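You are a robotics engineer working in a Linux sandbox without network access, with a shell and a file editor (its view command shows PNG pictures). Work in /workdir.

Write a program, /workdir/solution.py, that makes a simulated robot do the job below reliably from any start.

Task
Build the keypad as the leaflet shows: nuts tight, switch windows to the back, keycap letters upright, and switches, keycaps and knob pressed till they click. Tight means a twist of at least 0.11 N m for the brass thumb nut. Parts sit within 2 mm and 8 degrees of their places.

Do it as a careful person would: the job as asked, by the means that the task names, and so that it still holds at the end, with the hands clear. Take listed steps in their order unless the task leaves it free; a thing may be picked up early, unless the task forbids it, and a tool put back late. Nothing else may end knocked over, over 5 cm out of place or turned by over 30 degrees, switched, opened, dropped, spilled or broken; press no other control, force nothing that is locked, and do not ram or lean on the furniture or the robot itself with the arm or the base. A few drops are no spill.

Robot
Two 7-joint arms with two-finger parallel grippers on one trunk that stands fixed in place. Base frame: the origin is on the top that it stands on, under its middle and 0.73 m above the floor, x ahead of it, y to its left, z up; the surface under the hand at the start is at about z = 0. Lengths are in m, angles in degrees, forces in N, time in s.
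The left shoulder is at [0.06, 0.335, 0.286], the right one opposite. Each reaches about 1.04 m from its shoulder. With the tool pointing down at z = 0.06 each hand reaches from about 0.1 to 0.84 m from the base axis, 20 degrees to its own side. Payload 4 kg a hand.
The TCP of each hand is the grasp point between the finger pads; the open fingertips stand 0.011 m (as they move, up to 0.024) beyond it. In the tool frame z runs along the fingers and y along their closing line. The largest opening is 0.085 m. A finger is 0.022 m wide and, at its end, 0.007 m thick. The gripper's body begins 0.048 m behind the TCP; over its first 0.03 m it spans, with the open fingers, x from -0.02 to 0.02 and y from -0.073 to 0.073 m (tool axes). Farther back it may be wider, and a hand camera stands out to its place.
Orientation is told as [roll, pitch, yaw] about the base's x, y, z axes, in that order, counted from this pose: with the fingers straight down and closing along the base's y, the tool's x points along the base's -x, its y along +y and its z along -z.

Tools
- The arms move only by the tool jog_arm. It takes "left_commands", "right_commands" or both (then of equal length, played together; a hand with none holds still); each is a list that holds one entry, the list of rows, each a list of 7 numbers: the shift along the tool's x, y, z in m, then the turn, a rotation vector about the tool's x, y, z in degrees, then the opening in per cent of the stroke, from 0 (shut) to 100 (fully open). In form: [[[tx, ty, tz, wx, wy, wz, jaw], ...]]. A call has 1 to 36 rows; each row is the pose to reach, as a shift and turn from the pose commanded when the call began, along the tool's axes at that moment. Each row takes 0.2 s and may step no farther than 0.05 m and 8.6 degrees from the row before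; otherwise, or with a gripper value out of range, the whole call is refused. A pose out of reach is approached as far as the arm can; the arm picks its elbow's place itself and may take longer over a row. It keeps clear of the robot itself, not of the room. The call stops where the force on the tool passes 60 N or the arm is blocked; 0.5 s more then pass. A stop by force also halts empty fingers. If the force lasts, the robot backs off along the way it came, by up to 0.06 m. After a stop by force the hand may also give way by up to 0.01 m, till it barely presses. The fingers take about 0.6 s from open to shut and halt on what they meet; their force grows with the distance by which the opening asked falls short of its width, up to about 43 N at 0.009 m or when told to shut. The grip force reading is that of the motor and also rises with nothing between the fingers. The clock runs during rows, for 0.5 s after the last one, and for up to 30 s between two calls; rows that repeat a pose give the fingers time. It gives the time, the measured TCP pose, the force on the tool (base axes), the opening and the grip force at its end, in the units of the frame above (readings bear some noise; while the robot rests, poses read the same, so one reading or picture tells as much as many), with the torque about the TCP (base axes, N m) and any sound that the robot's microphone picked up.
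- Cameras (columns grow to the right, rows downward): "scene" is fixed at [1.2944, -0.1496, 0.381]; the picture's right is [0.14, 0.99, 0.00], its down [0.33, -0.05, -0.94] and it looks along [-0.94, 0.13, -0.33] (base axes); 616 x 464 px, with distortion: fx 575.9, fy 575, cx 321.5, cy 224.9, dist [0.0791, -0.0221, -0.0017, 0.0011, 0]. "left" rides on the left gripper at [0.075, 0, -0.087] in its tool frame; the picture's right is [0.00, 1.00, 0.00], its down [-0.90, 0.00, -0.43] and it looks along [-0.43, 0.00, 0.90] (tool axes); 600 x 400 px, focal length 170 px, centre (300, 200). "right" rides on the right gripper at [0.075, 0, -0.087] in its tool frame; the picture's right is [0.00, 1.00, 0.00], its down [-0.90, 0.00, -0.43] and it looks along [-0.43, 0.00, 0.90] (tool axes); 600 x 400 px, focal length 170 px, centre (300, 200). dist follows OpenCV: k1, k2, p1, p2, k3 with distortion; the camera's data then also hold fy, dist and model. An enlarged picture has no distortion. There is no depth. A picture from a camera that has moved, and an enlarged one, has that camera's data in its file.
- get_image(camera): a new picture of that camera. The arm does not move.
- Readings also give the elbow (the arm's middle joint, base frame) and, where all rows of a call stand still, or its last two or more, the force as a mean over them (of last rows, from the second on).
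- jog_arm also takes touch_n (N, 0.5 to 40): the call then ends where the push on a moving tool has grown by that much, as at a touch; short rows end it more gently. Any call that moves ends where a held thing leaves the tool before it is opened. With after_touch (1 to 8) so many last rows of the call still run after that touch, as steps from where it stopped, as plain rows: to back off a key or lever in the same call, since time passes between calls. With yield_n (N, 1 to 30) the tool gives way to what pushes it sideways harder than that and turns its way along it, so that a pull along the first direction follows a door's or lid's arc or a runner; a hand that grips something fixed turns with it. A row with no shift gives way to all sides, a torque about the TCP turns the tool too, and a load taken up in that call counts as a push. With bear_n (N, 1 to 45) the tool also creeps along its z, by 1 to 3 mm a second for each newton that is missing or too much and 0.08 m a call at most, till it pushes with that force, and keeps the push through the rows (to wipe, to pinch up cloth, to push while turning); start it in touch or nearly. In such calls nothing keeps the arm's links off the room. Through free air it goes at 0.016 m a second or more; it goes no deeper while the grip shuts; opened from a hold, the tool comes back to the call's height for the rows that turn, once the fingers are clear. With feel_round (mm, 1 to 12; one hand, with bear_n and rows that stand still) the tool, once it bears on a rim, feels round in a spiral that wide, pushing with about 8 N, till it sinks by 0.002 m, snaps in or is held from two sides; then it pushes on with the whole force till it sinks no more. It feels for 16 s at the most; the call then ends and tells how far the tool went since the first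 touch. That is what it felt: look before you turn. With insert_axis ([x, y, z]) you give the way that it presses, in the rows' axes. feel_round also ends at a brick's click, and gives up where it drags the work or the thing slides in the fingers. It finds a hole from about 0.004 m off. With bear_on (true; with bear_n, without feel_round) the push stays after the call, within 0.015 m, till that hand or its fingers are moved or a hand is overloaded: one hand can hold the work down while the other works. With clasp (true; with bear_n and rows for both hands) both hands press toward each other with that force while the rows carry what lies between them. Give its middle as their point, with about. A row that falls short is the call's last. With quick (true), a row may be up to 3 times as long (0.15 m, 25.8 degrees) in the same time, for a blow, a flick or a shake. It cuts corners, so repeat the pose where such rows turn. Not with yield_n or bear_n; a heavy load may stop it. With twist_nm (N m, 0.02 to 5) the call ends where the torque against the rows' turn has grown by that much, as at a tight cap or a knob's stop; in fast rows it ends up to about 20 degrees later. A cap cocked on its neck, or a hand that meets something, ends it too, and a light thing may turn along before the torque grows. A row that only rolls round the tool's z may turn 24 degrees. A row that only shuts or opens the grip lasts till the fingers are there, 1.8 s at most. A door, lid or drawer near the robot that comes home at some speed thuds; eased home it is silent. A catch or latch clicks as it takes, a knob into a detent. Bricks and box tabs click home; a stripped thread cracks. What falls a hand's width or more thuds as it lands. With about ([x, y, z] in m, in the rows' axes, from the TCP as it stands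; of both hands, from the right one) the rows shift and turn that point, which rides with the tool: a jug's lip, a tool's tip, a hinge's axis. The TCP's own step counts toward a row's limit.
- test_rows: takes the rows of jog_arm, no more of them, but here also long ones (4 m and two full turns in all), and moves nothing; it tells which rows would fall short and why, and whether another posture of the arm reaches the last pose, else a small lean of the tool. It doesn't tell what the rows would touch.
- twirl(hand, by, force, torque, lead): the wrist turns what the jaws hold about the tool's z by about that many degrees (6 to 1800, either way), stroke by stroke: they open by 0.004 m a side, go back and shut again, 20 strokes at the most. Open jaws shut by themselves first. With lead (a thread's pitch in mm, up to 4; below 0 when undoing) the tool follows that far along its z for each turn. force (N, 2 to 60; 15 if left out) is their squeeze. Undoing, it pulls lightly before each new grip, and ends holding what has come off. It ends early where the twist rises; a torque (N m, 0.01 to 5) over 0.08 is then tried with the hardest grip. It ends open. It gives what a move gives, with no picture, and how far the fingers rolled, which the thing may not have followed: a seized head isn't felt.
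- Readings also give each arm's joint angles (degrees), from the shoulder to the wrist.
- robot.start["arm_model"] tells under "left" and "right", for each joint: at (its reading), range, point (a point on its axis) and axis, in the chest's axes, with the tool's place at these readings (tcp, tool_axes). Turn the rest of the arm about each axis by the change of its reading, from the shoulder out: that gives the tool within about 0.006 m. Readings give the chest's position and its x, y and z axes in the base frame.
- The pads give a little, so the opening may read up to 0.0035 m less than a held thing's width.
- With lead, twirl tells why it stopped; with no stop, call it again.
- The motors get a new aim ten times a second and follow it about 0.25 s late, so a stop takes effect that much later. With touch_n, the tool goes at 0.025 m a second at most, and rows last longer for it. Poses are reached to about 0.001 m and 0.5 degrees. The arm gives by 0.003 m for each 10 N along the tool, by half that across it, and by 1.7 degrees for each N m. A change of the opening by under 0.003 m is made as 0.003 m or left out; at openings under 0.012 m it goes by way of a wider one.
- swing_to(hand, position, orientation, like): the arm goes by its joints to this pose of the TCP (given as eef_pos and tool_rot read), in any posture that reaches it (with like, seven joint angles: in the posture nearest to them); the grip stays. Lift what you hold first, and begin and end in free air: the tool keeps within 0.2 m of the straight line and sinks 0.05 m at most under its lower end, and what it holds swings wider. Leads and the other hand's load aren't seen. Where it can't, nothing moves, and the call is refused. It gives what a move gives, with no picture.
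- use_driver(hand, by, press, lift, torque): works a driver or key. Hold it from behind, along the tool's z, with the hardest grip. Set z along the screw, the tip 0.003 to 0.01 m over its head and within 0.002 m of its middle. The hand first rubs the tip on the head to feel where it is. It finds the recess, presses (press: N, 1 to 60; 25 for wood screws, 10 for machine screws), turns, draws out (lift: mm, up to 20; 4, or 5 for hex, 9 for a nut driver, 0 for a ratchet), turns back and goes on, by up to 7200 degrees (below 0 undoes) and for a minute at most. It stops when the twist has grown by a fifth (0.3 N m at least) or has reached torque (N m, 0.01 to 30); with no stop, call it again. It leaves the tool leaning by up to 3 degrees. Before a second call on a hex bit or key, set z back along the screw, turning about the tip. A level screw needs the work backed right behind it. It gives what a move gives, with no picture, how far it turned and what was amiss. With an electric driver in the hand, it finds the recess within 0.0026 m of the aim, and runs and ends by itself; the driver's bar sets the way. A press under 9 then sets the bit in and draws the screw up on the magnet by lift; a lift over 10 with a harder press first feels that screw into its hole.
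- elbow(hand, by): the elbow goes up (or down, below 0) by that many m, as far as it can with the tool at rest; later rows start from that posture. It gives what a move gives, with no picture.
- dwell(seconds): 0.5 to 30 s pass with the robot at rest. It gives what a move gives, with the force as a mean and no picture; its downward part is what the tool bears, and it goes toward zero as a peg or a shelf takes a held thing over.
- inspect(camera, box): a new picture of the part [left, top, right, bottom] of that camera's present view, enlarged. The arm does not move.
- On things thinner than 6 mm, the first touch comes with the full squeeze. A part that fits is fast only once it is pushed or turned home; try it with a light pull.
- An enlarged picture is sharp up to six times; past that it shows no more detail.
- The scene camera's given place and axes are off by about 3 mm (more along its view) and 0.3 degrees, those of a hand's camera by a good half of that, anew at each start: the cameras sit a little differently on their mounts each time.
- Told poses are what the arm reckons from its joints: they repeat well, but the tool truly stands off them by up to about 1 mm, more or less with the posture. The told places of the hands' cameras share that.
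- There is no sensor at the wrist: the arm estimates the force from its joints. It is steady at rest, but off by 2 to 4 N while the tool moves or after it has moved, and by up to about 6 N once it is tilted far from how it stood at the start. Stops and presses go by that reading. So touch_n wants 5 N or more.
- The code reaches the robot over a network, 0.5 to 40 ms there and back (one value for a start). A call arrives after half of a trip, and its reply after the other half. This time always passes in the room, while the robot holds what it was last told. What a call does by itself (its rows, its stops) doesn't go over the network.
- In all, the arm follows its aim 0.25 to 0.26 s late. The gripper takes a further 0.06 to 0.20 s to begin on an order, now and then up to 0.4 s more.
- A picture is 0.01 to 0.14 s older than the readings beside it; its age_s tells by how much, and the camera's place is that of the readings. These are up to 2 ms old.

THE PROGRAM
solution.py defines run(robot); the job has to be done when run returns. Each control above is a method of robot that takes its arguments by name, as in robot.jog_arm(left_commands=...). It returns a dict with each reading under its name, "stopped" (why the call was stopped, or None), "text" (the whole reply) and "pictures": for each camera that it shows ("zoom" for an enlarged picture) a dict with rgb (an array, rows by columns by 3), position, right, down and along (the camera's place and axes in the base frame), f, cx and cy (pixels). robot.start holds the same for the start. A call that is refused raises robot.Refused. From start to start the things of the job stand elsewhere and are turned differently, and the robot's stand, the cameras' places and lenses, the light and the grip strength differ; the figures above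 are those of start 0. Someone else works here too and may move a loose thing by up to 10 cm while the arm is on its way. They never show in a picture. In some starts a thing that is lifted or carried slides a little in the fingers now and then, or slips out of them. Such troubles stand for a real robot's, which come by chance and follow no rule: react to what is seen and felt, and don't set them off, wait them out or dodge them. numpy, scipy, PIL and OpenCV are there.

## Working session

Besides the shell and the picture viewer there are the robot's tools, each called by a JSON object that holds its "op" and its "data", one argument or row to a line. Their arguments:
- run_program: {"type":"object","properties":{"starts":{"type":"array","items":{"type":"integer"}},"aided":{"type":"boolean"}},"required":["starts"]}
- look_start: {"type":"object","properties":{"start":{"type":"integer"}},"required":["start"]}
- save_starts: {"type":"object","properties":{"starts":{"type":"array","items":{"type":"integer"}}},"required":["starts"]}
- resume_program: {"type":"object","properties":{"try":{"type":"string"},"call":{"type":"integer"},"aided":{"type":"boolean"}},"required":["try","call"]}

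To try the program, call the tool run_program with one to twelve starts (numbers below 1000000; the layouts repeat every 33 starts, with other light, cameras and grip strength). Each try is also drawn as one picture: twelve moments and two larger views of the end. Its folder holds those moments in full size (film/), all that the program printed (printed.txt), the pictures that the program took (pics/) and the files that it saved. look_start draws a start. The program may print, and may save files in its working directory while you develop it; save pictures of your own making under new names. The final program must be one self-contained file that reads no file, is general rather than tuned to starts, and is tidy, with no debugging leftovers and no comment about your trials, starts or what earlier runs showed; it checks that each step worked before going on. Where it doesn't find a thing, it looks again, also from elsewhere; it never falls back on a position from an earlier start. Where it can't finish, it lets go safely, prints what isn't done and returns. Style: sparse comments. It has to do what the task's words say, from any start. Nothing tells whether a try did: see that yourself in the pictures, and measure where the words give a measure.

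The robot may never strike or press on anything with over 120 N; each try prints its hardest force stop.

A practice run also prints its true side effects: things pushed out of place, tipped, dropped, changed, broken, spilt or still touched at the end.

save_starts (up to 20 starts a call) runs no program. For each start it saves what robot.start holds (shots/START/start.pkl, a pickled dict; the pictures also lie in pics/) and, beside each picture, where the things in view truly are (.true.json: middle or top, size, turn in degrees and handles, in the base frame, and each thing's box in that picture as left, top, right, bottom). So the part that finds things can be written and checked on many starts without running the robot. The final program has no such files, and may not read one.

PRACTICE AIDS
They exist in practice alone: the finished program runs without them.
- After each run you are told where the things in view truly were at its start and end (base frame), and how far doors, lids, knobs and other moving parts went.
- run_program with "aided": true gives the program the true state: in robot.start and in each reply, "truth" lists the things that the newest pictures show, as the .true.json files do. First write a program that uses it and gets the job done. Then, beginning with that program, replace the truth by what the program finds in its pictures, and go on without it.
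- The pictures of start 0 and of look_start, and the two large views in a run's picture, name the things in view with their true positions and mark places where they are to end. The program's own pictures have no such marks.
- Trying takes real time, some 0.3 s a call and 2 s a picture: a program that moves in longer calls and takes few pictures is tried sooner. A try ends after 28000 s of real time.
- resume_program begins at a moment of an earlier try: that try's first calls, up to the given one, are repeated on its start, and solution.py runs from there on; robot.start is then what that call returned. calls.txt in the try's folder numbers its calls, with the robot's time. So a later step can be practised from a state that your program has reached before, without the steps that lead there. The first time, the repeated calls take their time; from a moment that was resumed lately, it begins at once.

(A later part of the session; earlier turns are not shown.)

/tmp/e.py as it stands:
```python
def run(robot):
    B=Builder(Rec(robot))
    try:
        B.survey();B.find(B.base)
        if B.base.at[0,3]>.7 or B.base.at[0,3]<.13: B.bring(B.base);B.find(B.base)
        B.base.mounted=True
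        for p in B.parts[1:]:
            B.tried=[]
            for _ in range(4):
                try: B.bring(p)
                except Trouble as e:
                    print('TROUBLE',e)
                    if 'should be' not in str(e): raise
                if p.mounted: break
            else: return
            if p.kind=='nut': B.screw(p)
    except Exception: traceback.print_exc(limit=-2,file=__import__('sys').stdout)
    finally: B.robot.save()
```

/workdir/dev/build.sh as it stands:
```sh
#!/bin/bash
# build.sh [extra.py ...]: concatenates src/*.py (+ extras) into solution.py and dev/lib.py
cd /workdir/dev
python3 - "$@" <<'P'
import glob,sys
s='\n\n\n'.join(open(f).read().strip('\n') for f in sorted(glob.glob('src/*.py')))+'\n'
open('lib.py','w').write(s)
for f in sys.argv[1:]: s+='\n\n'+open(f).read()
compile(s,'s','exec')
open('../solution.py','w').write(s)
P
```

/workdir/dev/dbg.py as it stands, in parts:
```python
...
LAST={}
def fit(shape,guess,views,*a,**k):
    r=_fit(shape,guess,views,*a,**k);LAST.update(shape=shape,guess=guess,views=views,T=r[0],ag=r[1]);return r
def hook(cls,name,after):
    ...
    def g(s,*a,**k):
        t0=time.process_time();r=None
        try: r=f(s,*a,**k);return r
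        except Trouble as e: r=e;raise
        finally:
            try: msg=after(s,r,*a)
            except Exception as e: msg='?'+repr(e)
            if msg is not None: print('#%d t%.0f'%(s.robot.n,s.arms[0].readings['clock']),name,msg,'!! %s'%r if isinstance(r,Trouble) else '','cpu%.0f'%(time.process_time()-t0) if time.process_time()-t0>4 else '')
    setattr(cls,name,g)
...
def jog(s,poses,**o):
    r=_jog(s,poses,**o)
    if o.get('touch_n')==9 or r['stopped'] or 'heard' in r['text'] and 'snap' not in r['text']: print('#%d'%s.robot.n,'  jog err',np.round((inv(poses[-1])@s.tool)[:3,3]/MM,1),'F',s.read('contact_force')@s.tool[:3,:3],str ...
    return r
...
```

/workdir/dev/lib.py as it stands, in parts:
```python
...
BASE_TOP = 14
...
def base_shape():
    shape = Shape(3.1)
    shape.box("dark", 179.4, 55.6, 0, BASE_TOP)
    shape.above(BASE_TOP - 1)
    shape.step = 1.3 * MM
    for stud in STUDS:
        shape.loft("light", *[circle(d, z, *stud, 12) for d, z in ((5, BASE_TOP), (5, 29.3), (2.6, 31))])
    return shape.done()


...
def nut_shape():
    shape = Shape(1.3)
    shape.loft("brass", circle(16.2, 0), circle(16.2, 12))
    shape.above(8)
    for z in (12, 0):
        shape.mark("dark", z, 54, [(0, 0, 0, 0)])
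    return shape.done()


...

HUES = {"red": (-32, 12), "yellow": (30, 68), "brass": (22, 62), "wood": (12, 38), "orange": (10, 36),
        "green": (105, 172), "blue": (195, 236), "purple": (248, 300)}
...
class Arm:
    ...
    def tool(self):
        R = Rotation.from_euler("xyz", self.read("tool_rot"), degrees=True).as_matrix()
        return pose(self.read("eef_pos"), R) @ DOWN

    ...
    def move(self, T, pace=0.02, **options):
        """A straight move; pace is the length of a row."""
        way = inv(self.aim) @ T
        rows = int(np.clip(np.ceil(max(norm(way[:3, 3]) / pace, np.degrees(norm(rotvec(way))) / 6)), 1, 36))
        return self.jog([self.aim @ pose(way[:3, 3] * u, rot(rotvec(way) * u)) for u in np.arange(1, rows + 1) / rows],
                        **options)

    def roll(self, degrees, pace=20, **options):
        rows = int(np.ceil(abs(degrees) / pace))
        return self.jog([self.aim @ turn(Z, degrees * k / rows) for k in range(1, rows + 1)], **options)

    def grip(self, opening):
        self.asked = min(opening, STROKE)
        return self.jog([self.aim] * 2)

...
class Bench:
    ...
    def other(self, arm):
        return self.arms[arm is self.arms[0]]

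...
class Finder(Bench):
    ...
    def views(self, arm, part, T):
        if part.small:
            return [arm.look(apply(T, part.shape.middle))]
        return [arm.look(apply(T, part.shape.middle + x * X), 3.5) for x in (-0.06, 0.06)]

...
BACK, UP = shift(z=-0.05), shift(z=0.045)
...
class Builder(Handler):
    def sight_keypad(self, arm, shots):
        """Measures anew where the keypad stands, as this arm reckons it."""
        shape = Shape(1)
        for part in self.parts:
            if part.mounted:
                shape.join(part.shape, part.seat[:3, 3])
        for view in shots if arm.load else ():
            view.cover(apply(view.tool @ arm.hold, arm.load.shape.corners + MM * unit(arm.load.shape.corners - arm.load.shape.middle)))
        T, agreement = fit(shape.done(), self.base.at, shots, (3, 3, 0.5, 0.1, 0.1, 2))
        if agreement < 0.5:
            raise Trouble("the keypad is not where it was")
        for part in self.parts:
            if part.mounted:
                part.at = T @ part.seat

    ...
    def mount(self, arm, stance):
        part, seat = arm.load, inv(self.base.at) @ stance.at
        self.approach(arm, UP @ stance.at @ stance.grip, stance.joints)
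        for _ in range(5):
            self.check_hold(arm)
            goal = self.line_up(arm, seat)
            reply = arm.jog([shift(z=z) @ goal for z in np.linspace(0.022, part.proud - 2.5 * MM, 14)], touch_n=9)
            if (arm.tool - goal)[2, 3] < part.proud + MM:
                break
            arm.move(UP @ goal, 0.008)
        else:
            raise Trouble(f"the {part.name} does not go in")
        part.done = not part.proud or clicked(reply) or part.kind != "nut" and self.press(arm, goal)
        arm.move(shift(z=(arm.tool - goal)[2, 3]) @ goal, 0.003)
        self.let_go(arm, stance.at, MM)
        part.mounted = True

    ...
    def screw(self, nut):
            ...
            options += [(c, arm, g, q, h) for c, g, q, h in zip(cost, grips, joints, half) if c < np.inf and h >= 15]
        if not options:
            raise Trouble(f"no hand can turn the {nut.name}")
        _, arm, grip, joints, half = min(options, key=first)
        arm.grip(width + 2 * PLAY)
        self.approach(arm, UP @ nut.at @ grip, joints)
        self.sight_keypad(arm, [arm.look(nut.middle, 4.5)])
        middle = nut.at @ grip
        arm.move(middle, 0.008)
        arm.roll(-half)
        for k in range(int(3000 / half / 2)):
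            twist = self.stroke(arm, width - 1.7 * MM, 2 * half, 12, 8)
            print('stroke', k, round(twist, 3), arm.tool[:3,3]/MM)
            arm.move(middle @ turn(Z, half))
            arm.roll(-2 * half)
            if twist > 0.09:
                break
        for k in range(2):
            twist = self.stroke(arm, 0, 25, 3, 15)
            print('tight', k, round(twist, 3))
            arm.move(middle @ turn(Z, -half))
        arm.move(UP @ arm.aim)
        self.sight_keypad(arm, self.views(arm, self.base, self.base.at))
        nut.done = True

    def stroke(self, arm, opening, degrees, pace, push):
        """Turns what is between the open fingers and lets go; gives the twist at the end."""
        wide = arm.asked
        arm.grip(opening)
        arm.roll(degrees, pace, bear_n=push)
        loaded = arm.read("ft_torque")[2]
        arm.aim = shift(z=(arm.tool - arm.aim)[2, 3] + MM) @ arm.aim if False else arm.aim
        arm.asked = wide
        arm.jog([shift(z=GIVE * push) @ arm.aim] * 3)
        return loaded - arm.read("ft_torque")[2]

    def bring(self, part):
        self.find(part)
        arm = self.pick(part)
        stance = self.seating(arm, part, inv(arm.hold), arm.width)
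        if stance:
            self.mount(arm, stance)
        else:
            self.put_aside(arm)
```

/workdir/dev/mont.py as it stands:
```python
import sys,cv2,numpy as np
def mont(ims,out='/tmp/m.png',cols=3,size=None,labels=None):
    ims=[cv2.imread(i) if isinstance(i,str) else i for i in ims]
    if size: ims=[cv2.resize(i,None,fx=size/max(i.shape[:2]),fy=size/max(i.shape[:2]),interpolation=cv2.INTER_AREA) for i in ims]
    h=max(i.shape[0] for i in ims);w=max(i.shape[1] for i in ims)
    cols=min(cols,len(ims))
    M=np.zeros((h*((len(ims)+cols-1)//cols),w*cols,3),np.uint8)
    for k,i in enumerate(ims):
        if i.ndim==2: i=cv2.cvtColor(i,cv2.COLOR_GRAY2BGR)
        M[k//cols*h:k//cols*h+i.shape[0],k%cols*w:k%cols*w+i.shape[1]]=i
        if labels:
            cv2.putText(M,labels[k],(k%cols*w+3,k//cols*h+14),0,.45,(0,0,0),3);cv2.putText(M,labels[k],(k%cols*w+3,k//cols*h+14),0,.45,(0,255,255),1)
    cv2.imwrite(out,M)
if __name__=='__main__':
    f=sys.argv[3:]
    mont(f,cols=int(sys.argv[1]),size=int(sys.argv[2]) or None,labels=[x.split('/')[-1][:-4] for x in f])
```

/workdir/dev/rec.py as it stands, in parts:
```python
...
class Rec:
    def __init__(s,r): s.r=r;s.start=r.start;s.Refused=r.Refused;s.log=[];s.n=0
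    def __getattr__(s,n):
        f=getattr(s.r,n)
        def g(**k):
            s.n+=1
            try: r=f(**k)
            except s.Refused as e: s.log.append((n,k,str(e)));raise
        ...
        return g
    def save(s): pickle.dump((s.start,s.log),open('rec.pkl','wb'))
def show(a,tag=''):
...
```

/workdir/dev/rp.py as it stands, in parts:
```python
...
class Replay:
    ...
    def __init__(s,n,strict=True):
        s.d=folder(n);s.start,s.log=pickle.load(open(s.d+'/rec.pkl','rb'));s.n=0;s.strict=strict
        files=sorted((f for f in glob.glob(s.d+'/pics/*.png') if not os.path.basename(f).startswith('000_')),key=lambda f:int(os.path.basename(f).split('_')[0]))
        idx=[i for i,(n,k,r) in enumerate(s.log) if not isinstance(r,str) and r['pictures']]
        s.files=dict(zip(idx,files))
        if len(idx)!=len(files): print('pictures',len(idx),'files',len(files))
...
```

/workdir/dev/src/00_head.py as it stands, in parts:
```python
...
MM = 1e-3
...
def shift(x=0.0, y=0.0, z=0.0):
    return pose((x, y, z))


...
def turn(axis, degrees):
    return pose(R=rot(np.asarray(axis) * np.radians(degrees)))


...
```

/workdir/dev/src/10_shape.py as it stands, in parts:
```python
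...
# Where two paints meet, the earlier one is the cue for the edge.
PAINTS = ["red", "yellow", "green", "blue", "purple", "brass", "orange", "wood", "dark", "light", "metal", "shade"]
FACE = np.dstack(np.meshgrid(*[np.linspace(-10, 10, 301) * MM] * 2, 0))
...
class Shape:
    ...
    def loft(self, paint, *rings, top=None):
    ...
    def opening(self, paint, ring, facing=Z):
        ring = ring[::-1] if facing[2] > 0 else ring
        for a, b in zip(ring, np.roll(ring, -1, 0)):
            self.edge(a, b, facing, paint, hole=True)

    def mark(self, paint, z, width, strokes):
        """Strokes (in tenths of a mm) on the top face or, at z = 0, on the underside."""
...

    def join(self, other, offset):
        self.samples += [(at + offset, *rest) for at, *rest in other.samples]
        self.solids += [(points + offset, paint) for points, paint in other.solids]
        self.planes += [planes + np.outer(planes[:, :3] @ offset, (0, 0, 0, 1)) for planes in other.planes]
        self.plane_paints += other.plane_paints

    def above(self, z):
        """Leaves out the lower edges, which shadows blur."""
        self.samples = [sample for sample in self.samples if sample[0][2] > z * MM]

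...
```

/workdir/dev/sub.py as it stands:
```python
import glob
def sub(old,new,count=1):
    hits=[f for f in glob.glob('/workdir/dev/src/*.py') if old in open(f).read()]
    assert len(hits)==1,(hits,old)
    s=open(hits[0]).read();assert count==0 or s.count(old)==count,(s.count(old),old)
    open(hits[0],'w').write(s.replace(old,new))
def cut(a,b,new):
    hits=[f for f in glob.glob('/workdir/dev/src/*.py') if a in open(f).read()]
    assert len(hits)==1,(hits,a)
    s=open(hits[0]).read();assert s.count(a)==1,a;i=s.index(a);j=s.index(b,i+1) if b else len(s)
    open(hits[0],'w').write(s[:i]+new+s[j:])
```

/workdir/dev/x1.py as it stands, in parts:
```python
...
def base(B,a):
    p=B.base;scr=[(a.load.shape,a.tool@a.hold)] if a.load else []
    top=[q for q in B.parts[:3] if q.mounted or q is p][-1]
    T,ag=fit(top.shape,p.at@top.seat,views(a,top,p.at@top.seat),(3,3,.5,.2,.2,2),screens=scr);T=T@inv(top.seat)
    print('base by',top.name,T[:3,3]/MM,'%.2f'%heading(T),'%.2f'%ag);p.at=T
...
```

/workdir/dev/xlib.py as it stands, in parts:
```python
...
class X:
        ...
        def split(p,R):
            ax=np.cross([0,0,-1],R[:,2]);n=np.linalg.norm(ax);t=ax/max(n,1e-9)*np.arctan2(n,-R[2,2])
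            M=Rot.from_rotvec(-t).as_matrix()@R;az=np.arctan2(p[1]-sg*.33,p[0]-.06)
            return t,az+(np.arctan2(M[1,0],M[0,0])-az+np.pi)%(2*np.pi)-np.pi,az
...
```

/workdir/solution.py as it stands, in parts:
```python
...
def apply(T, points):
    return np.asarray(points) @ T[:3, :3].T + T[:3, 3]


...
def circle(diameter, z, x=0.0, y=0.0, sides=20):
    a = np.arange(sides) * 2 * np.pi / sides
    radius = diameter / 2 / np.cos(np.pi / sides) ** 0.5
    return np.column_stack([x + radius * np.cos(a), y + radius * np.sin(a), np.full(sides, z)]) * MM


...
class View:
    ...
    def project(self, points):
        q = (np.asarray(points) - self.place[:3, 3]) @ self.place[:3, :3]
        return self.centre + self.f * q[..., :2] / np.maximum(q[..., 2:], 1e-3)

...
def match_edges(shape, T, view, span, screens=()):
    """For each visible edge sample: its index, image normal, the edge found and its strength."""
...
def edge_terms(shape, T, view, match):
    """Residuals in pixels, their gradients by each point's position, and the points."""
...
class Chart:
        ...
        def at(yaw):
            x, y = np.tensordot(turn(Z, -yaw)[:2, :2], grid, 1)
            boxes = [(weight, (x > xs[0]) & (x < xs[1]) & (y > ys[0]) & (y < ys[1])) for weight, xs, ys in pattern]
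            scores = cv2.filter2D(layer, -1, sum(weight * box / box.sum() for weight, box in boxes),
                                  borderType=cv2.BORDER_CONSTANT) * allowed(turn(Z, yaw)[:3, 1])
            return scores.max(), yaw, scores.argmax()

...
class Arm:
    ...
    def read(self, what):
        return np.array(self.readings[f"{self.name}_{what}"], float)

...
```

{"op": "run_program", "data": {
  "starts": [31,23],
  "aided": true
}}

```text
start 31: the program ran to its end; ended at 226 s after 182 calls; force stops 0; side effects: none; picture: runs/024_start31/film.png
truly, at the start (base frame, m): keypad base middle [0.357, -0.041, 0.016], turned -170.0 degrees; keypad circuit board middle [0.172, 0.272, 0.01], turned 72.0 degrees; switch plate middle [0.392, 0.159, 0.019], turned -94.0 degrees; brass thumb nut middle [0.487, 0.298, 0.006], turned -175.0 degrees; brass thumb nut middle [0.214, -0.048, 0.006], turned -96.0 degrees; yellow key switch middle [0.163, -0.217, 0.009], turned 161.0 degrees; red key switch middle [0.414, -0.422, 0.009], turned -49.0 degrees; green key switch middle [0.287, -0.477, 0.009], turned -108.0 degrees; blue key switch middle [0.145, -0.03, 0.009], turned 50.0 degrees; purple key switch middle [0.375, 0.029, 0.009], turned -77.0 degrees; yellow keycap middle [0.435, -0.178, 0.005], turned 103.0 degrees; red keycap middle [0.413, -0.302, 0.005], turned -47.0 degrees; green keycap middle [0.395, -0.121, 0.005], turned -89.0 degrees; blue keycap middle [0.215, -0.267, 0.005], turned -97.0 degrees; purple keycap middle [0.447, -0.113, 0.005], turned 168.0 degrees; volume knob middle [0.293, 0.315, 0.008], turned -105.0 degrees
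truly, at the end (base frame, m): keypad base middle [0.357, -0.038, 0.016], turned -170.0 degrees; keypad circuit board middle [0.357, -0.038, 0.024], turned -170.0 degrees; switch plate middle [0.357, -0.038, 0.018], turned -170.0 degrees; brass thumb nut middle [0.435, -0.033, 0.03], turned 152.0 degrees; brass thumb nut middle [0.214, -0.048, 0.006], turned -96.0 degrees; yellow key switch middle [0.163, -0.217, 0.009], turned 161.0 degrees; red key switch middle [0.414, -0.422, 0.009], turned -49.0 degrees; green key switch middle [0.287, -0.477, 0.009], turned -108.0 degrees; blue key switch middle [0.145, -0.03, 0.009], turned 50.0 degrees; purple key switch middle [0.375, 0.029, 0.009], turned -77.0 degrees; yellow keycap middle [0.435, -0.178, 0.005], turned 103.0 degrees; red keycap middle [0.413, -0.302, 0.005], turned -47.0 degrees; green keycap middle [0.395, -0.121, 0.005], turned -89.0 degrees; blue keycap middle [0.215, -0.267, 0.005], turned -97.0 degrees; purple keycap middle [0.447, -0.113, 0.005], turned 168.0 degrees; volume knob middle [0.293, 0.315, 0.008], turned -105.0 degrees
  0.2] y-170 t0 ag0.82 d[-0.4  0.1  0.2] r[ 0.  -0.   0.1]  
#75 t70 check_hold w12.1 ag0.97 d[ 0.  -0.  -0.3] r[-0.1 -0.  -0. ]  
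#76   jog err [  0.3   0.2 -18.9] F [ 0.25 -0.26 -1.  ] stopped in row 6 (right hand): the force []
#79 t74 check_hold w12.1 ag0.96 d[-0.   0.2  0.3] r[-0.1  0.   0.1]  
#85 t76 sight_keypad [357.  -40.6   0.2] y-170 t0 ag0.79 d[ 0.3 -0.2 -0. ] r[ 0. -0.  0.]  
#88 t78 check_hold w12.1 ag0.97 d[ 0.  -0.2 -0.1] r[ 0.  -0.2 -0. ]  
#89   jog err [ 0.5  0.1 -2.7] F [ 0.76 -1.89 -4.  ] None []
#94 t87 locate plate [391.8 159.7  16. ] y-94 t0  
#94 t87 plan plate r c1.3 lean0 pitch0 tip[0.  0.  2.3]  
#98 t90 review plate [391.9 159.5  16. ] y-94 t0 ag0.94  
#103 t95 check_hold w52.0 ag0.84 d[ 0.2 -0.4 -0.5] r[-0.   0.1 -0.1]  
#106 t99 check_hold w52.0 ag0.97 d[-0.2  0.1  0.4] r[-0.  -0.   0.1]  
#112 t102 sight_keypad [357.3 -40.1   0.4] y-170 t0 ag0.76 d[0.3 0.4 0.2] r[ 0. -0. -0.]  
#115 t104 check_hold w52.0 ag0.99 d[-0.   0.1 -0.4] r[ 0.1  0.  -0.1]  
#116   jog err [-0.2 -0.1 -2.3] F [-1.02  0.03 -3.5 ] None []
#122 t116 identify left nut [486.9 298.8  -0. ] y5 t0  
#122 t116 plan left nut l c0.7 lean0 pitch0 tip[0.  0.  1.5]  
#125 t119 review left nut [487.  298.6  -0. ] y6 t0 ag1.00  
#129 t124 check_hold w16.0 ag0.86 d[ 0.1 -0.2  0. ] r[-0.1  0.2  0. ]  
#133 t131 check_hold w16.0 ag1.00 d[-0.2  0.3  0. ] r[0.1 0.7 0. ]  
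#134 t131 sight_keypad [356.8 -40.3   0.4] y-170 t0 ag0.78 d[-0.5 -0.1 -0. ] r[ 0.   0.  -0.1]  
#136 t132 check_hold w16.0 ag0.93 d[ 0.2 -0.1  0.1] r[-0.   0.4  0. ]  
#137   jog err [-0.1  0.2 -2. ] F [-0.06  0.82 -5.2 ] None []
#144 t145 sight_keypad [357.5 -39.7   0.6] y-170 t0 ag0.50 d[0.7 0.6 0.2] r[ 0.  -0.   0.2]  
#148   jog err [0.9 0.  6.4] F [2.42 1.96 1.4 ] stopped in row 6 (right hand): the held  []
stroke 0 0.06 [436.  -32.9  48.5]
#153   jog err [0.5 0.  6. ] F [ 1.28 -0.96  0.7 ] stopped in row 9 (right hand): the held  []
stroke 1 -0.02 [436.  -33.1  48. ]
stroke 2 -0.05 [435.6 -33.6  49.3]
stroke 3 0.03 [435.3 -33.4  44.5]
stroke 4 0.1 [436.9 -34.1  44.5]
tight 0 -0.09
tight 1 -0.03
#182 t226 sight_keypad [357.5 -39.7   0.6] y-170 t0 ag0.46 d[-0.1  0.6 -0.1] r[ 0.   0.  -0.6] !! the keypad is not where it was 
Traceback (most recent call last):
  File "solution.py", line 1628, in g
    try: r=f(s,*a,**k);return r
           ~^^^^^^^^^^
  File "solution.py", line 1494, in sight_keypad
    raise Trouble("the keypad is not where it was")
<run_path>.Trouble: the keypad is not where it was

start 23: the program ran to its end; ended at 172 s after 152 calls; force stops 0; side effects: kp nut is still touched; picture: runs/024_start23/film.png
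truly, at the start (base frame, m): keypad base middle [0.775, -0.195, 0.016], turned 158.0 degrees; keypad circuit board middle [0.219, -0.076, 0.01], turned 151.0 degrees; switch plate middle [0.27, 0.1, 0.019], turned -3.0 degrees; brass thumb nut middle [0.503, -0.025, 0.006], turned -44.0 degrees; brass thumb nut middle [0.375, -0.06, 0.006], turned -160.0 degrees; yellow key switch middle [0.487, 0.161, 0.009], turned 5.0 degrees; red key switch middle [0.666, 0.081, 0.009], turned -56.0 degrees; green key switch middle [0.516, 0.094, 0.009], turned -122.0 degrees; blue key switch middle [0.366, -0.131, 0.009], turned -166.0 degrees; purple key switch middle [0.495, -0.065, 0.009], turned -161.0 degrees; yellow keycap middle [0.523, -0.23, 0.005], turned 1.0 degrees; red keycap middle [0.457, -0.037, 0.005], turned 41.0 degrees; green keycap middle [0.558, 0.07, 0.005], turned 69.0 degrees; blue keycap middle [0.569, 0.115, 0.005], turned 92.0 degrees; purple keycap middle [0.63, -0.02, 0.019], turned -51.0 degrees; volume knob middle [0.394, 0.047, 0.008], turned 166.0 degrees
truly, at the end (base frame, m): keypad base middle [0.366, -0.285, 0.016], turned 60.0 degrees; keypad circuit board middle [0.366, -0.285, 0.024], turned 60.0 degrees; switch plate middle [0.366, -0.285, 0.018], turned 60.0 degrees; brass thumb nut middle [0.503, -0.025, 0.006], turned -44.0 degrees; brass thumb nut middle [0.375, -0.059, 0.051], turned -160.0 degrees; yellow key switch middle [0.487, 0.161, 0.009], turned 5.0 degrees; red key switch middle [0.666, 0.081, 0.009], turned -56.0 degrees; green key switch middle [0.516, 0.094, 0.009], turned -122.0 degrees; blue key switch middle [0.366, -0.131, 0.009], turned -166.0 degrees; purple key switch middle [0.495, -0.065, 0.009],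 turned -161.0 degrees; yellow keycap middle [0.523, -0.23, 0.005], turned 1.0 degrees; red keycap middle [0.457, -0.037, 0.005], turned 41.0 degrees; green keycap middle [0.558, 0.07, 0.005], turned 69.0 degrees; blue keycap middle [0.569, 0.115, 0.005], turned 92.0 degrees; purple keycap middle [0.63, -0.02, 0.019], turned -51.0 degrees; volume knob middle [0.394, 0.047, 0.008], turned 166.0 degrees
cpu6
#50 t35 locate base [ 773.4 -194.8    0. ] y158 t0  
#50 t35 plan base r c0.8 lean0 pitch0 tip[15.   0.   2.5]  
#54 t40 review base [ 774.1 -195.     0.1] y158 t0 ag0.85  
#59 t46 check_hold w55.9 ag0.99 d[ 0.2 -0.3  0. ] r[ 0.2 -0.  -0.1]  
#62 t51 check_hold w55.9 ag0.83 d[-0.   0.3 -0.6] r[-0.1 -0.1  0. ]  
#65 t58 put_aside   
#67 t59 locate base [ 365.5 -284.2    0. ] y60 t0  
#69 t62 locate board [217.9 -75.9   0. ] y151 t0  
#69 t62 plan board l c1.1 lean0 pitch0 tip[-46.    0.    2.6]  
#74 t72 review board [218.7 -76.3  -0. ] y151 t0 ag0.92  
#79 t78 check_hold w12.0 ag0.87 d[-0.   0.1  0.2] r[-0.   0.2  0.1]  
#83 t85 check_hold w12.0 ag0.84 d[-0.2 -0.  -0.2] r[ 0.  0. -0.]  
#89 t88 sight_keypad [ 365.6 -285.    -0.1] y60 t0 ag1.00 d[ 0.1 -0.7 -0.1] r[-0.  -0.  -0.1]  
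#92 t89 check_hold w12.0 ag0.86 d[ 0. -0.  0.] r[ 0.  -0.1  0. ]  
#93   jog err [ 0.2 -0.4 -2.5] F [ 0.1 -0.2 -6. ] None []
#99 t105 locate plate [268.6  99.8  16. ] y-3 t0  
#99 t105 plan plate l c2.4 lean0 pitch0 tip[0.  0.  2.3]  
#104 t114 review plate [269.2  99.8  16. ] y-3 t0 ag1.00  
#109 t119 check_hold w52.0 ag0.90 d[-0.4 -0.1  0.2] r[-0.1  0.2  0.2]  
#113 t127 check_hold w52.0 ag1.00 d[ 0.3 -0.1  0.1] r[ 0.   0.  -0.1]  
#119 t131 sight_keypad [ 365.7 -285.3    0. ] y60 t0 ag0.89 d[ 0.1 -0.3  0.1] r[-0.  0.  0.]  
#122 t133 check_hold w52.0 ag1.00 d[-0.   0.1  0. ] r[-0.1  0.1 -0.1]  
#123   jog err [  0.4  -0.4 -16.8] F [ 0.17  0.71 -1.2 ] stopped in row 10 (left hand): the force []
#126 t137 check_hold w52.0 ag0.99 d[-0.2  0.1 -0.5] r[-0.  -0.2  0.1]  
#132 t141 sight_keypad [ 365.6 -285.1    0. ] y60 t0 ag0.87 d[-0.1  0.2 -0. ] r[-0.   0.   0.2]  
#135 t142 check_hold w52.0 ag1.00 d[0.3 0.3 0.6] r[-0.1  0.2 -0. ]  
#136   jog err [ 0.4 -0.  -2. ] F [-0.39 -0.48 -4.4 ] None []
#142 t155 identify yellow keycap [ 522.7 -229.4    0. ] y0 t0  
#144 t157 identify left nut [374.3 -59.   -0. ] y1 t0  
#144 t157 plan left nut l c2.8 lean0 pitch0 tip[6.  0.  1.5]  
#148 t166 review left nut [374.6 -59.6  -0. ] y5 t0 ag0.95  
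#152 t172 check_hold w15.2 ag0.38 d[0.1 0.1 0. ] r[ 0. -0. -0.] !! the left nut sits badly in the fingers 
TROUBLE the left nut sits badly in the fingers
Traceback (most recent call last):
  File "solution.py", line 1628, in g
    try: r=f(s,*a,**k);return r
           ~^^^^^^^^^^
  File "solution.py", line 1438, in check_hold
    raise Trouble(f"the {part.name} sits badly in the fingers")
<run_path>.Trouble: the left nut sits badly in the fingers
```

```bash
cd /workdir/dev; cat >> dbg.py <<'P'
def overlay(name,size=520):
    L=LAST;ims=[]
    for v in L['views'][:4]:
        sh,T=L['shape'],L['T'];m=match_edges(sh,T,v,3,L['screens']);ok=(np.abs(edge_terms(sh,T,v,m)[0])<1.5)&(m[3]>.2)
        px=v.project(apply(T,sh.at[m[0]]));c=np.clip(v.project(apply(T,sh.corners)),0,v.size);lo,hi=c.min(0)-25,c.max(0)+25;s=size/(hi-lo).max()
        im=cv2.warpAffine(v.rgb*(.75+.25*v.free[...,None]),np.array([[s,0,-lo[0]*s],[0,s,-lo[1]*s]]),tuple(np.int32((hi-lo)*s)))
        im=np.uint8(np.clip((im/200)**.75*255,0,255))[...,::-1].copy()
        for p,o in zip((px-lo)*s,ok): cv2.circle(im,tuple(np.int32(p*16)),20,(255,255,0) if o else (255,0,255),-1,cv2.LINE_AA,4)
        ims.append(np.pad(im,((0,size+1-im.shape[0]),(0,0),(0,0))))
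    cv2.imwrite(name+'.jpg',np.hstack(ims))
P
python3 - <<'P'
s=open('dbg.py').read()
s=s.replace("ag=r[1]);return r","ag=r[1],screens=k.get('screens',()));return r")
s=s.replace("            if msg is not None:","            if name in('locate','identify','review','check_hold','sight_keypad','seated') and LAST: overlay(OUT+'o%d'%s.robot.n)\n            if msg is not None:")
s="OUT=''\n"+s
open('dbg.py','w').write(s)
P
cat > re.sh <<'P'
#!/bin/bash
# re.sh 24_31 : replays solution.py offline on a recorded run; overlays go to /tmp/o/
cd /workdir/dev; mkdir -p /tmp/o; python3 - "$@" <<'Q'
import sys,os
from rp import *
g={};exec(compile(open('/workdir/solution.py').read(),'/workdir/solution.py','exec'),g);g['OUT']='/tmp/o/'+sys.argv[1]+'_';g['Rec'].save=lambda s:0
try: g['run'](Replay(sys.argv[1]))
except End as e: print('END',e)
Q
P
bash build.sh rec.py dbg.py /tmp/e.py; (bash re.sh 24_31 | tail -1) & bash re.sh 24_23 | tail -1; wait; python3 rp.py 24_31 145 170 | cut -c1-330; rm -f /tmp/m.png; python3 mont.py 3 0 /tmp/o/24_31_o{134,144,129}.jpg /tmp/o/24_23_o152.jpg
```

```text
Trouble: the keypad is not where it was
Trouble: the left nut sits badly in the fingers
145 jog_a r 150.9 [  -0.    -0.5   44.8    0.     0.  -165.    24.2] -> [435.6 -33.3  51.8] F [-0.4, 0.7, -1.9] w23.9
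146 jog_a r 152.7 [  0.    0.    0.   -0.   -0.  -90.   24.2] -> [435.8 -33.6  51.8] F [-0.3, 0.8, -1.0] w23.9
147 jog_a r 153.8 [ 0.   0.   0.   0.   0.   0.  14.5] -> [435.7 -33.6  51.5] F [-0.4, 0.8, 0.2] w16.0
148 jog_a r 156.1 [  0.    0.    0.    0.    0.  180.   14.5] bear_n=8 -> [436.1 -32.9  45.4] F [-2.3, 2.1, -1.4] w15.7 stopped in row 6 (right hand): the held thing left the tool; the commanded pose is now the measured one
149 jog_a r 157.2 [ 0.  -0.  -2.4  0.   0.   0.  24.2] -> [436.  -32.9  48.5] F [-0.2, 2.0, -0.2] w24.5
150 jog_a r 161.9 [  0.4  -0.7  -4.   -0.1   0.1 121.2  24.2] -> [435.5 -33.3  52.5] F [-0.8, 1.0, -1.0] w24.5
151 jog_a r 165.5 [   0.     0.     0.     0.    -0.  -180.    24.2] -> [435.4 -33.4  52.4] F [0.1, 1.5, -0.2] w24.5
152 jog_a r 166.6 [ 0.   0.   0.   0.   0.   0.  14.5] -> [435.1 -33.2  52.4] F [-0.3, 1.3, 0.0] w16.0
153 jog_a r 169.7 [  0.    0.    0.   -0.    0.  180.   14.5] bear_n=8 -> [435.9 -33.2  45.8] F [-1.6, -0.1, -0.7] w15.7 stopped in row 9 (right hand): the held thing left the tool; the commanded pose is now the measured one
154 jog_a r 170.8 [-0.   0.  -2.4  0.   0.   0.  24.2] -> [436.  -33.1  48. ] F [-1.3, 0.0, -0.4] w24.5
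155 jog_a r 174.5 [ 0.  -0.5 -3.6  0.1  0.2 91.3 24.2] -> [435.2 -33.8  51.3] F [-0.4, 1.5, -0.1] w24.5
156 jog_a r 178.0 [   0.     0.     0.    -0.    -0.  -180.    24.2] -> [435.9 -34.4  51.6] F [-1.1, 1.6, -1.1] w24.5
157 jog_a r 179.1 [ 0.   0.   0.   0.   0.   0.  14.5] -> [435.3 -33.6  51.5] F [-2.7, 2.1, -0.8] w15.7
158 jog_a r 184.3 [  0.    0.    0.    0.    0.  180.   14.5] bear_n=8 -> [435.8 -32.7  50.9] F [-2.2, 0.8, 7.1] w15.7
159 jog_a r 185.4 [ 0.   0.  -2.4  0.   0.   0.  24.2] -> [435.6 -33.6  49.3] F [0.2, 1.1, -0.5] w24.8
160 jog_a r 186.1 [-0.  -0.  -0.9 -0.   0.   0.  24.2] -> [435.5 -33.6  50. ] F [0.6, 0.8, -0.9] w24.8
161 jog_a r 189.5 [   0.     0.     0.    -0.    -0.  -180.    24.2] -> [435.7 -34.1  50. ] F [-1.3, 1.5, -0.2] w24.8
162 jog_a r 190.7 [ 0.   0.   0.   0.   0.   0.  14.5] -> [435.4 -34.   49.7] F [-1.9, 1.9, 0.1] w15.7
163 jog_a r 195.8 [  0.    0.    0.    0.    0.  180.   14.5] bear_n=8 -> [436.  -32.9  44.9] F [-1.8, 0.3, 7.9] w15.1
164 jog_a r 196.9 [ 0.   0.  -2.4  0.   0.   0.  24.2] -> [435.3 -33.4  44.5] F [-2.0, 1.6, 2.1] w24.5
165 jog_a r 197.6 [-0.  -0.  -6.9  0.   0.   0.  24.2] -> [435.5 -34.5  50.8] F [-0.2, 1.0, -1.1] w24.8
166 jog_a r 201.1 [   0.     0.     0.    -0.    -0.  -180.    24.2] -> [435.4 -33.8  50.4] F [2.4, 0.5, 0.5] w24.5
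167 jog_a r 202.2 [ 0.   0.   0.   0.   0.   0.  14.5] -> [435.4 -33.8  50.3] F [2.3, -0.1, 0.4] w15.1
168 jog_a r 207.3 [  0.    0.    0.    0.    0.  180.   14.5] bear_n=8 -> [436.5 -32.9  44.8] F [-1.1, 1.4, 10.5] w15.7
169 jog_a r 208.4 [ 0.   0.  -2.4  0.   0.   0.  24.2] -> [436.9 -34.1  44.5] F [0.4, 1.5, 4.3] w24.8
170 jog_a r 209.1 [-0.  -0.  -7.   0.   0.   0.  24.2] -> [435.7 -34.4  49.9] F [0.1, 0.3, -0.7] w24.5
```

View /tmp/m.png

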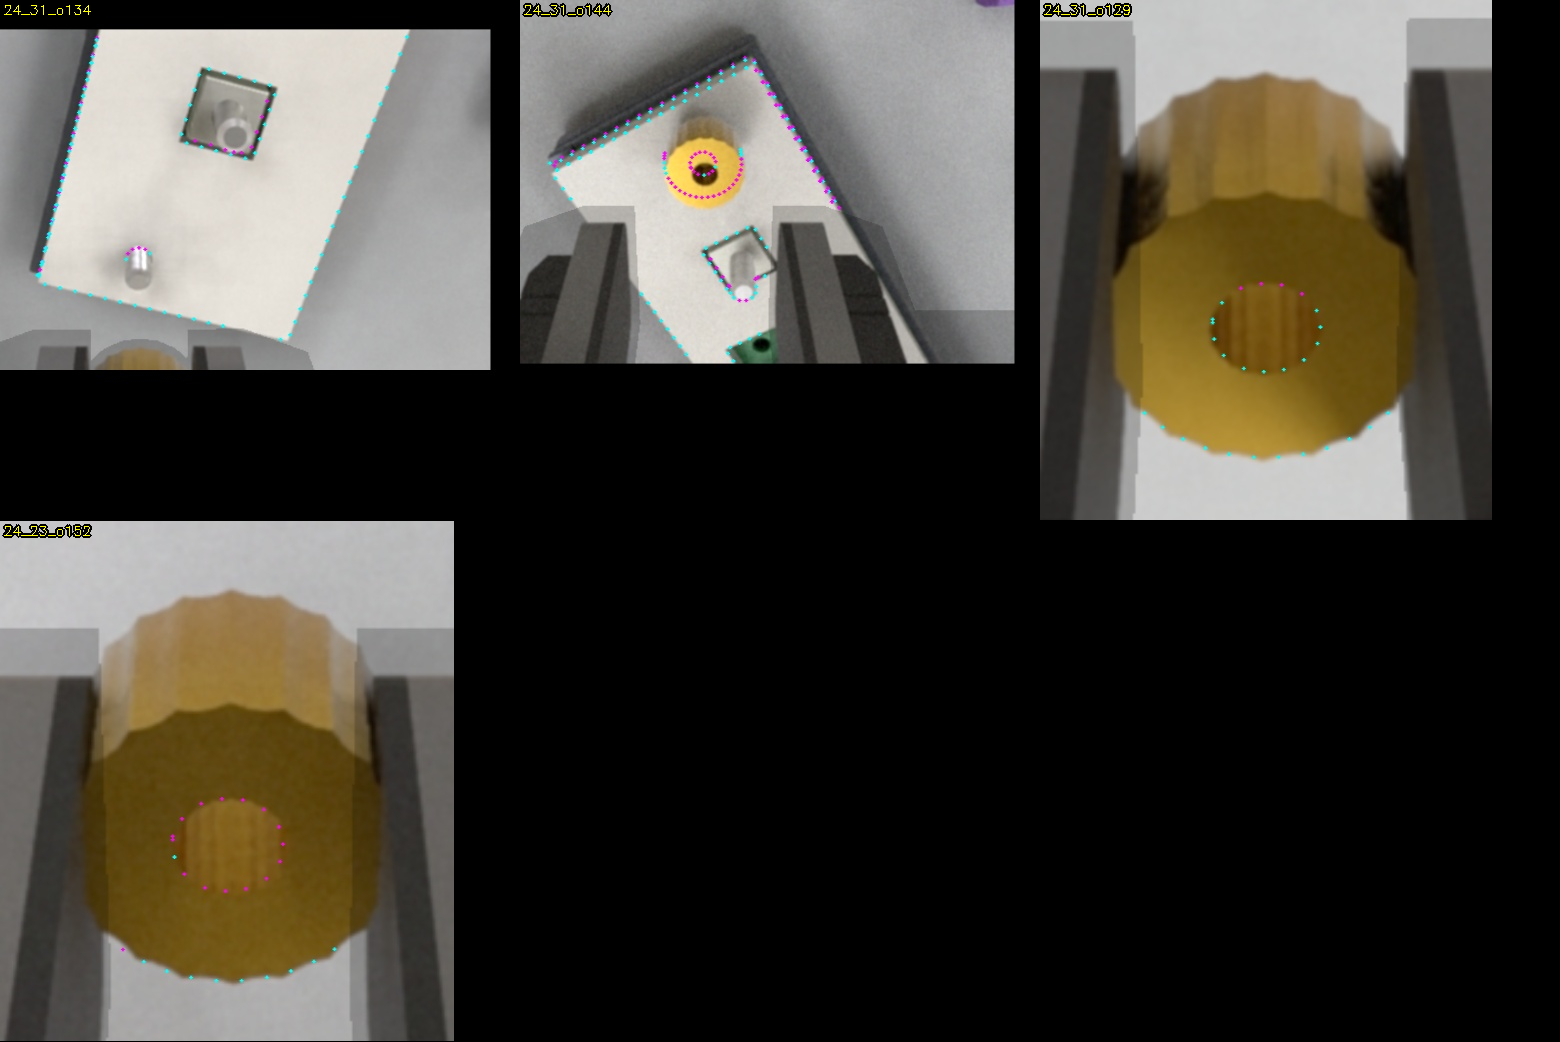

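```bash
cd /workdir/dev; python3 - <<'P'
from sub import *
sub('''["red", "yellow", "green", "blue", "purple", "brass", "orange", "wood", "dark", "light", "metal", "shade"]''','''["metal", "red", "yellow", "green", "blue", "purple", "brass", "dark", "light", "shade"]''')
sub(''' "orange": (10, 36),''','')
sub('''shape.loft("light", *[circle(d, z, *stud''','''shape.loft("metal", *[circle(d, z, *stud''')
sub('''    shape.loft("brass", circle(16.2, 0), circle(16.2, 12))
    shape.above(8)
    for z in (12, 0):
        shape.mark("dark", z, 54, [(0, 0, 0, 0)])
''','''    shape.loft("metal", circle(16.2, 0), circle(16.2, 12), top="brass")
    shape.opening("metal", circle(5.4, 12))
    shape.opening("metal", circle(5.4, 0), -Z)
''')
sub('''    def join(self, other, offset):
        self.samples += [(at + offset, *rest) for at, *rest in other.samples]''','''    def join(self, other, offset):
        self.samples += [(at + offset, *rest) for at, *rest in other.samples]''')
sub('''        for part in self.parts:
            if part.mounted:
                shape.join(part.shape, part.seat[:3, 3])
''','''        for part in self.parts:
            if part.mounted:
                shape.join(part.shape, part.seat[:3, 3] + part.proud * (not part.done) * Z)
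                if part.kind == "plate":
                    shape.above(BASE_TOP + 3)
''')
sub('touch_n=9','touch_n=15')
cut('''        arm.move(middle, 0.008)''','    def bring','''        arm.move(middle, 0.008)
        arm.roll(-half)
        for k in range(int(3000 / half / 2)):
            twist, slid = self.stroke(arm, width - 5 * MM, 2 * half, 12, 8)
            print('stroke', k, round(twist, 3), round(slid/MM,1), arm.tool[:3,3]/MM)
            arm.move(middle @ turn(Z, -half))
            if twist > 0.09 or slid > 3 * MM:
                break
        for sq in (5,7,7,9):
            twist, slid = self.stroke(arm, width - sq * MM, 20, 3, 12)
            print('tight', sq, round(twist, 3), round(slid/MM,1))
            arm.move(middle @ turn(Z, -half))
        arm.move(UP @ arm.aim)
        nut.done = True
        self.sight_keypad(arm, self.views(arm, self.base, self.base.at))

    def stroke(self, arm, opening, degrees, pace, push):
        """Turns what is between the open fingers and lets go; gives the last twist and how far the fingers sank."""
        wide, start = arm.asked, arm.tool
        arm.grip(opening)
        arm.roll(degrees, pace, bear_n=push)
        loaded, sunk = arm.read("ft_torque")[2], (start - arm.tool)[2, 3]
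        arm.asked = wide
        arm.jog([shift(z=(arm.tool - arm.aim)[2, 3]) @ arm.aim] * 3)
        return loaded - arm.read("ft_torque")[2], sunk

''')
s=open('dbg.py').read().replace("o.get('touch_n')==9","o.get('touch_n')==15");open('dbg.py','w').write(s)
s=open('rec.py').read()
s=s.replace("    def __init__(s,r): s.r=r;","""    def __init__(s,r):
        s.prefix=None
        if r.start['clock']>0:
            import sys;sys.path.insert(0,'/workdir/dev');from rp import Replay
            a,n=open('/workdir/dev/resume.txt').read().split();s.prefix=(a,int(n));r=Hybrid(Replay(a),int(n),r)
        s.r=r;""")
s=s.replace("pickle.dump((s.start,s.log)","pickle.dump((s.start,s.log,s.prefix)")
s+='''class Hybrid:
    def __init__(s,old,n,new): s.old,s.N,s.new,s.start=old,n,new,old.start;s.Refused=old.Refused=new.Refused
    def __getattr__(s,name): return getattr(s.old if s.old.n<s.N else s.new,name)
'''
open('rec.py','w').write(s)
s=open('rp.py').read()
s=s.replace("s.start,s.log=pickle","s.start,s.log,*pre=pickle")
s=s.replace("        idx=[i","        if pre and pre[0]: files=[f for i,f in Replay(pre[0][0]).files.items() if i<pre[0][1]]+files\n        idx=[i")
open('rp.py','w').write(s)
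P
bash build.sh rec.py dbg.py /tmp/e.py; sed -n '138,146p' ../runs/024_start31/calls.txt | cut -c1-150; echo 24_31 144 > resume.txt
```

```text
138 135.6 s jog_arm
139 136.5 s jog_arm
140 138.4 s jog_arm
141 139.6 s jog_arm
142 142.3 s swing_to
143 144.7 s swing_to
144 144.7 s inspect
145 150.9 s jog_arm
146 152.7 s jog_arm
```

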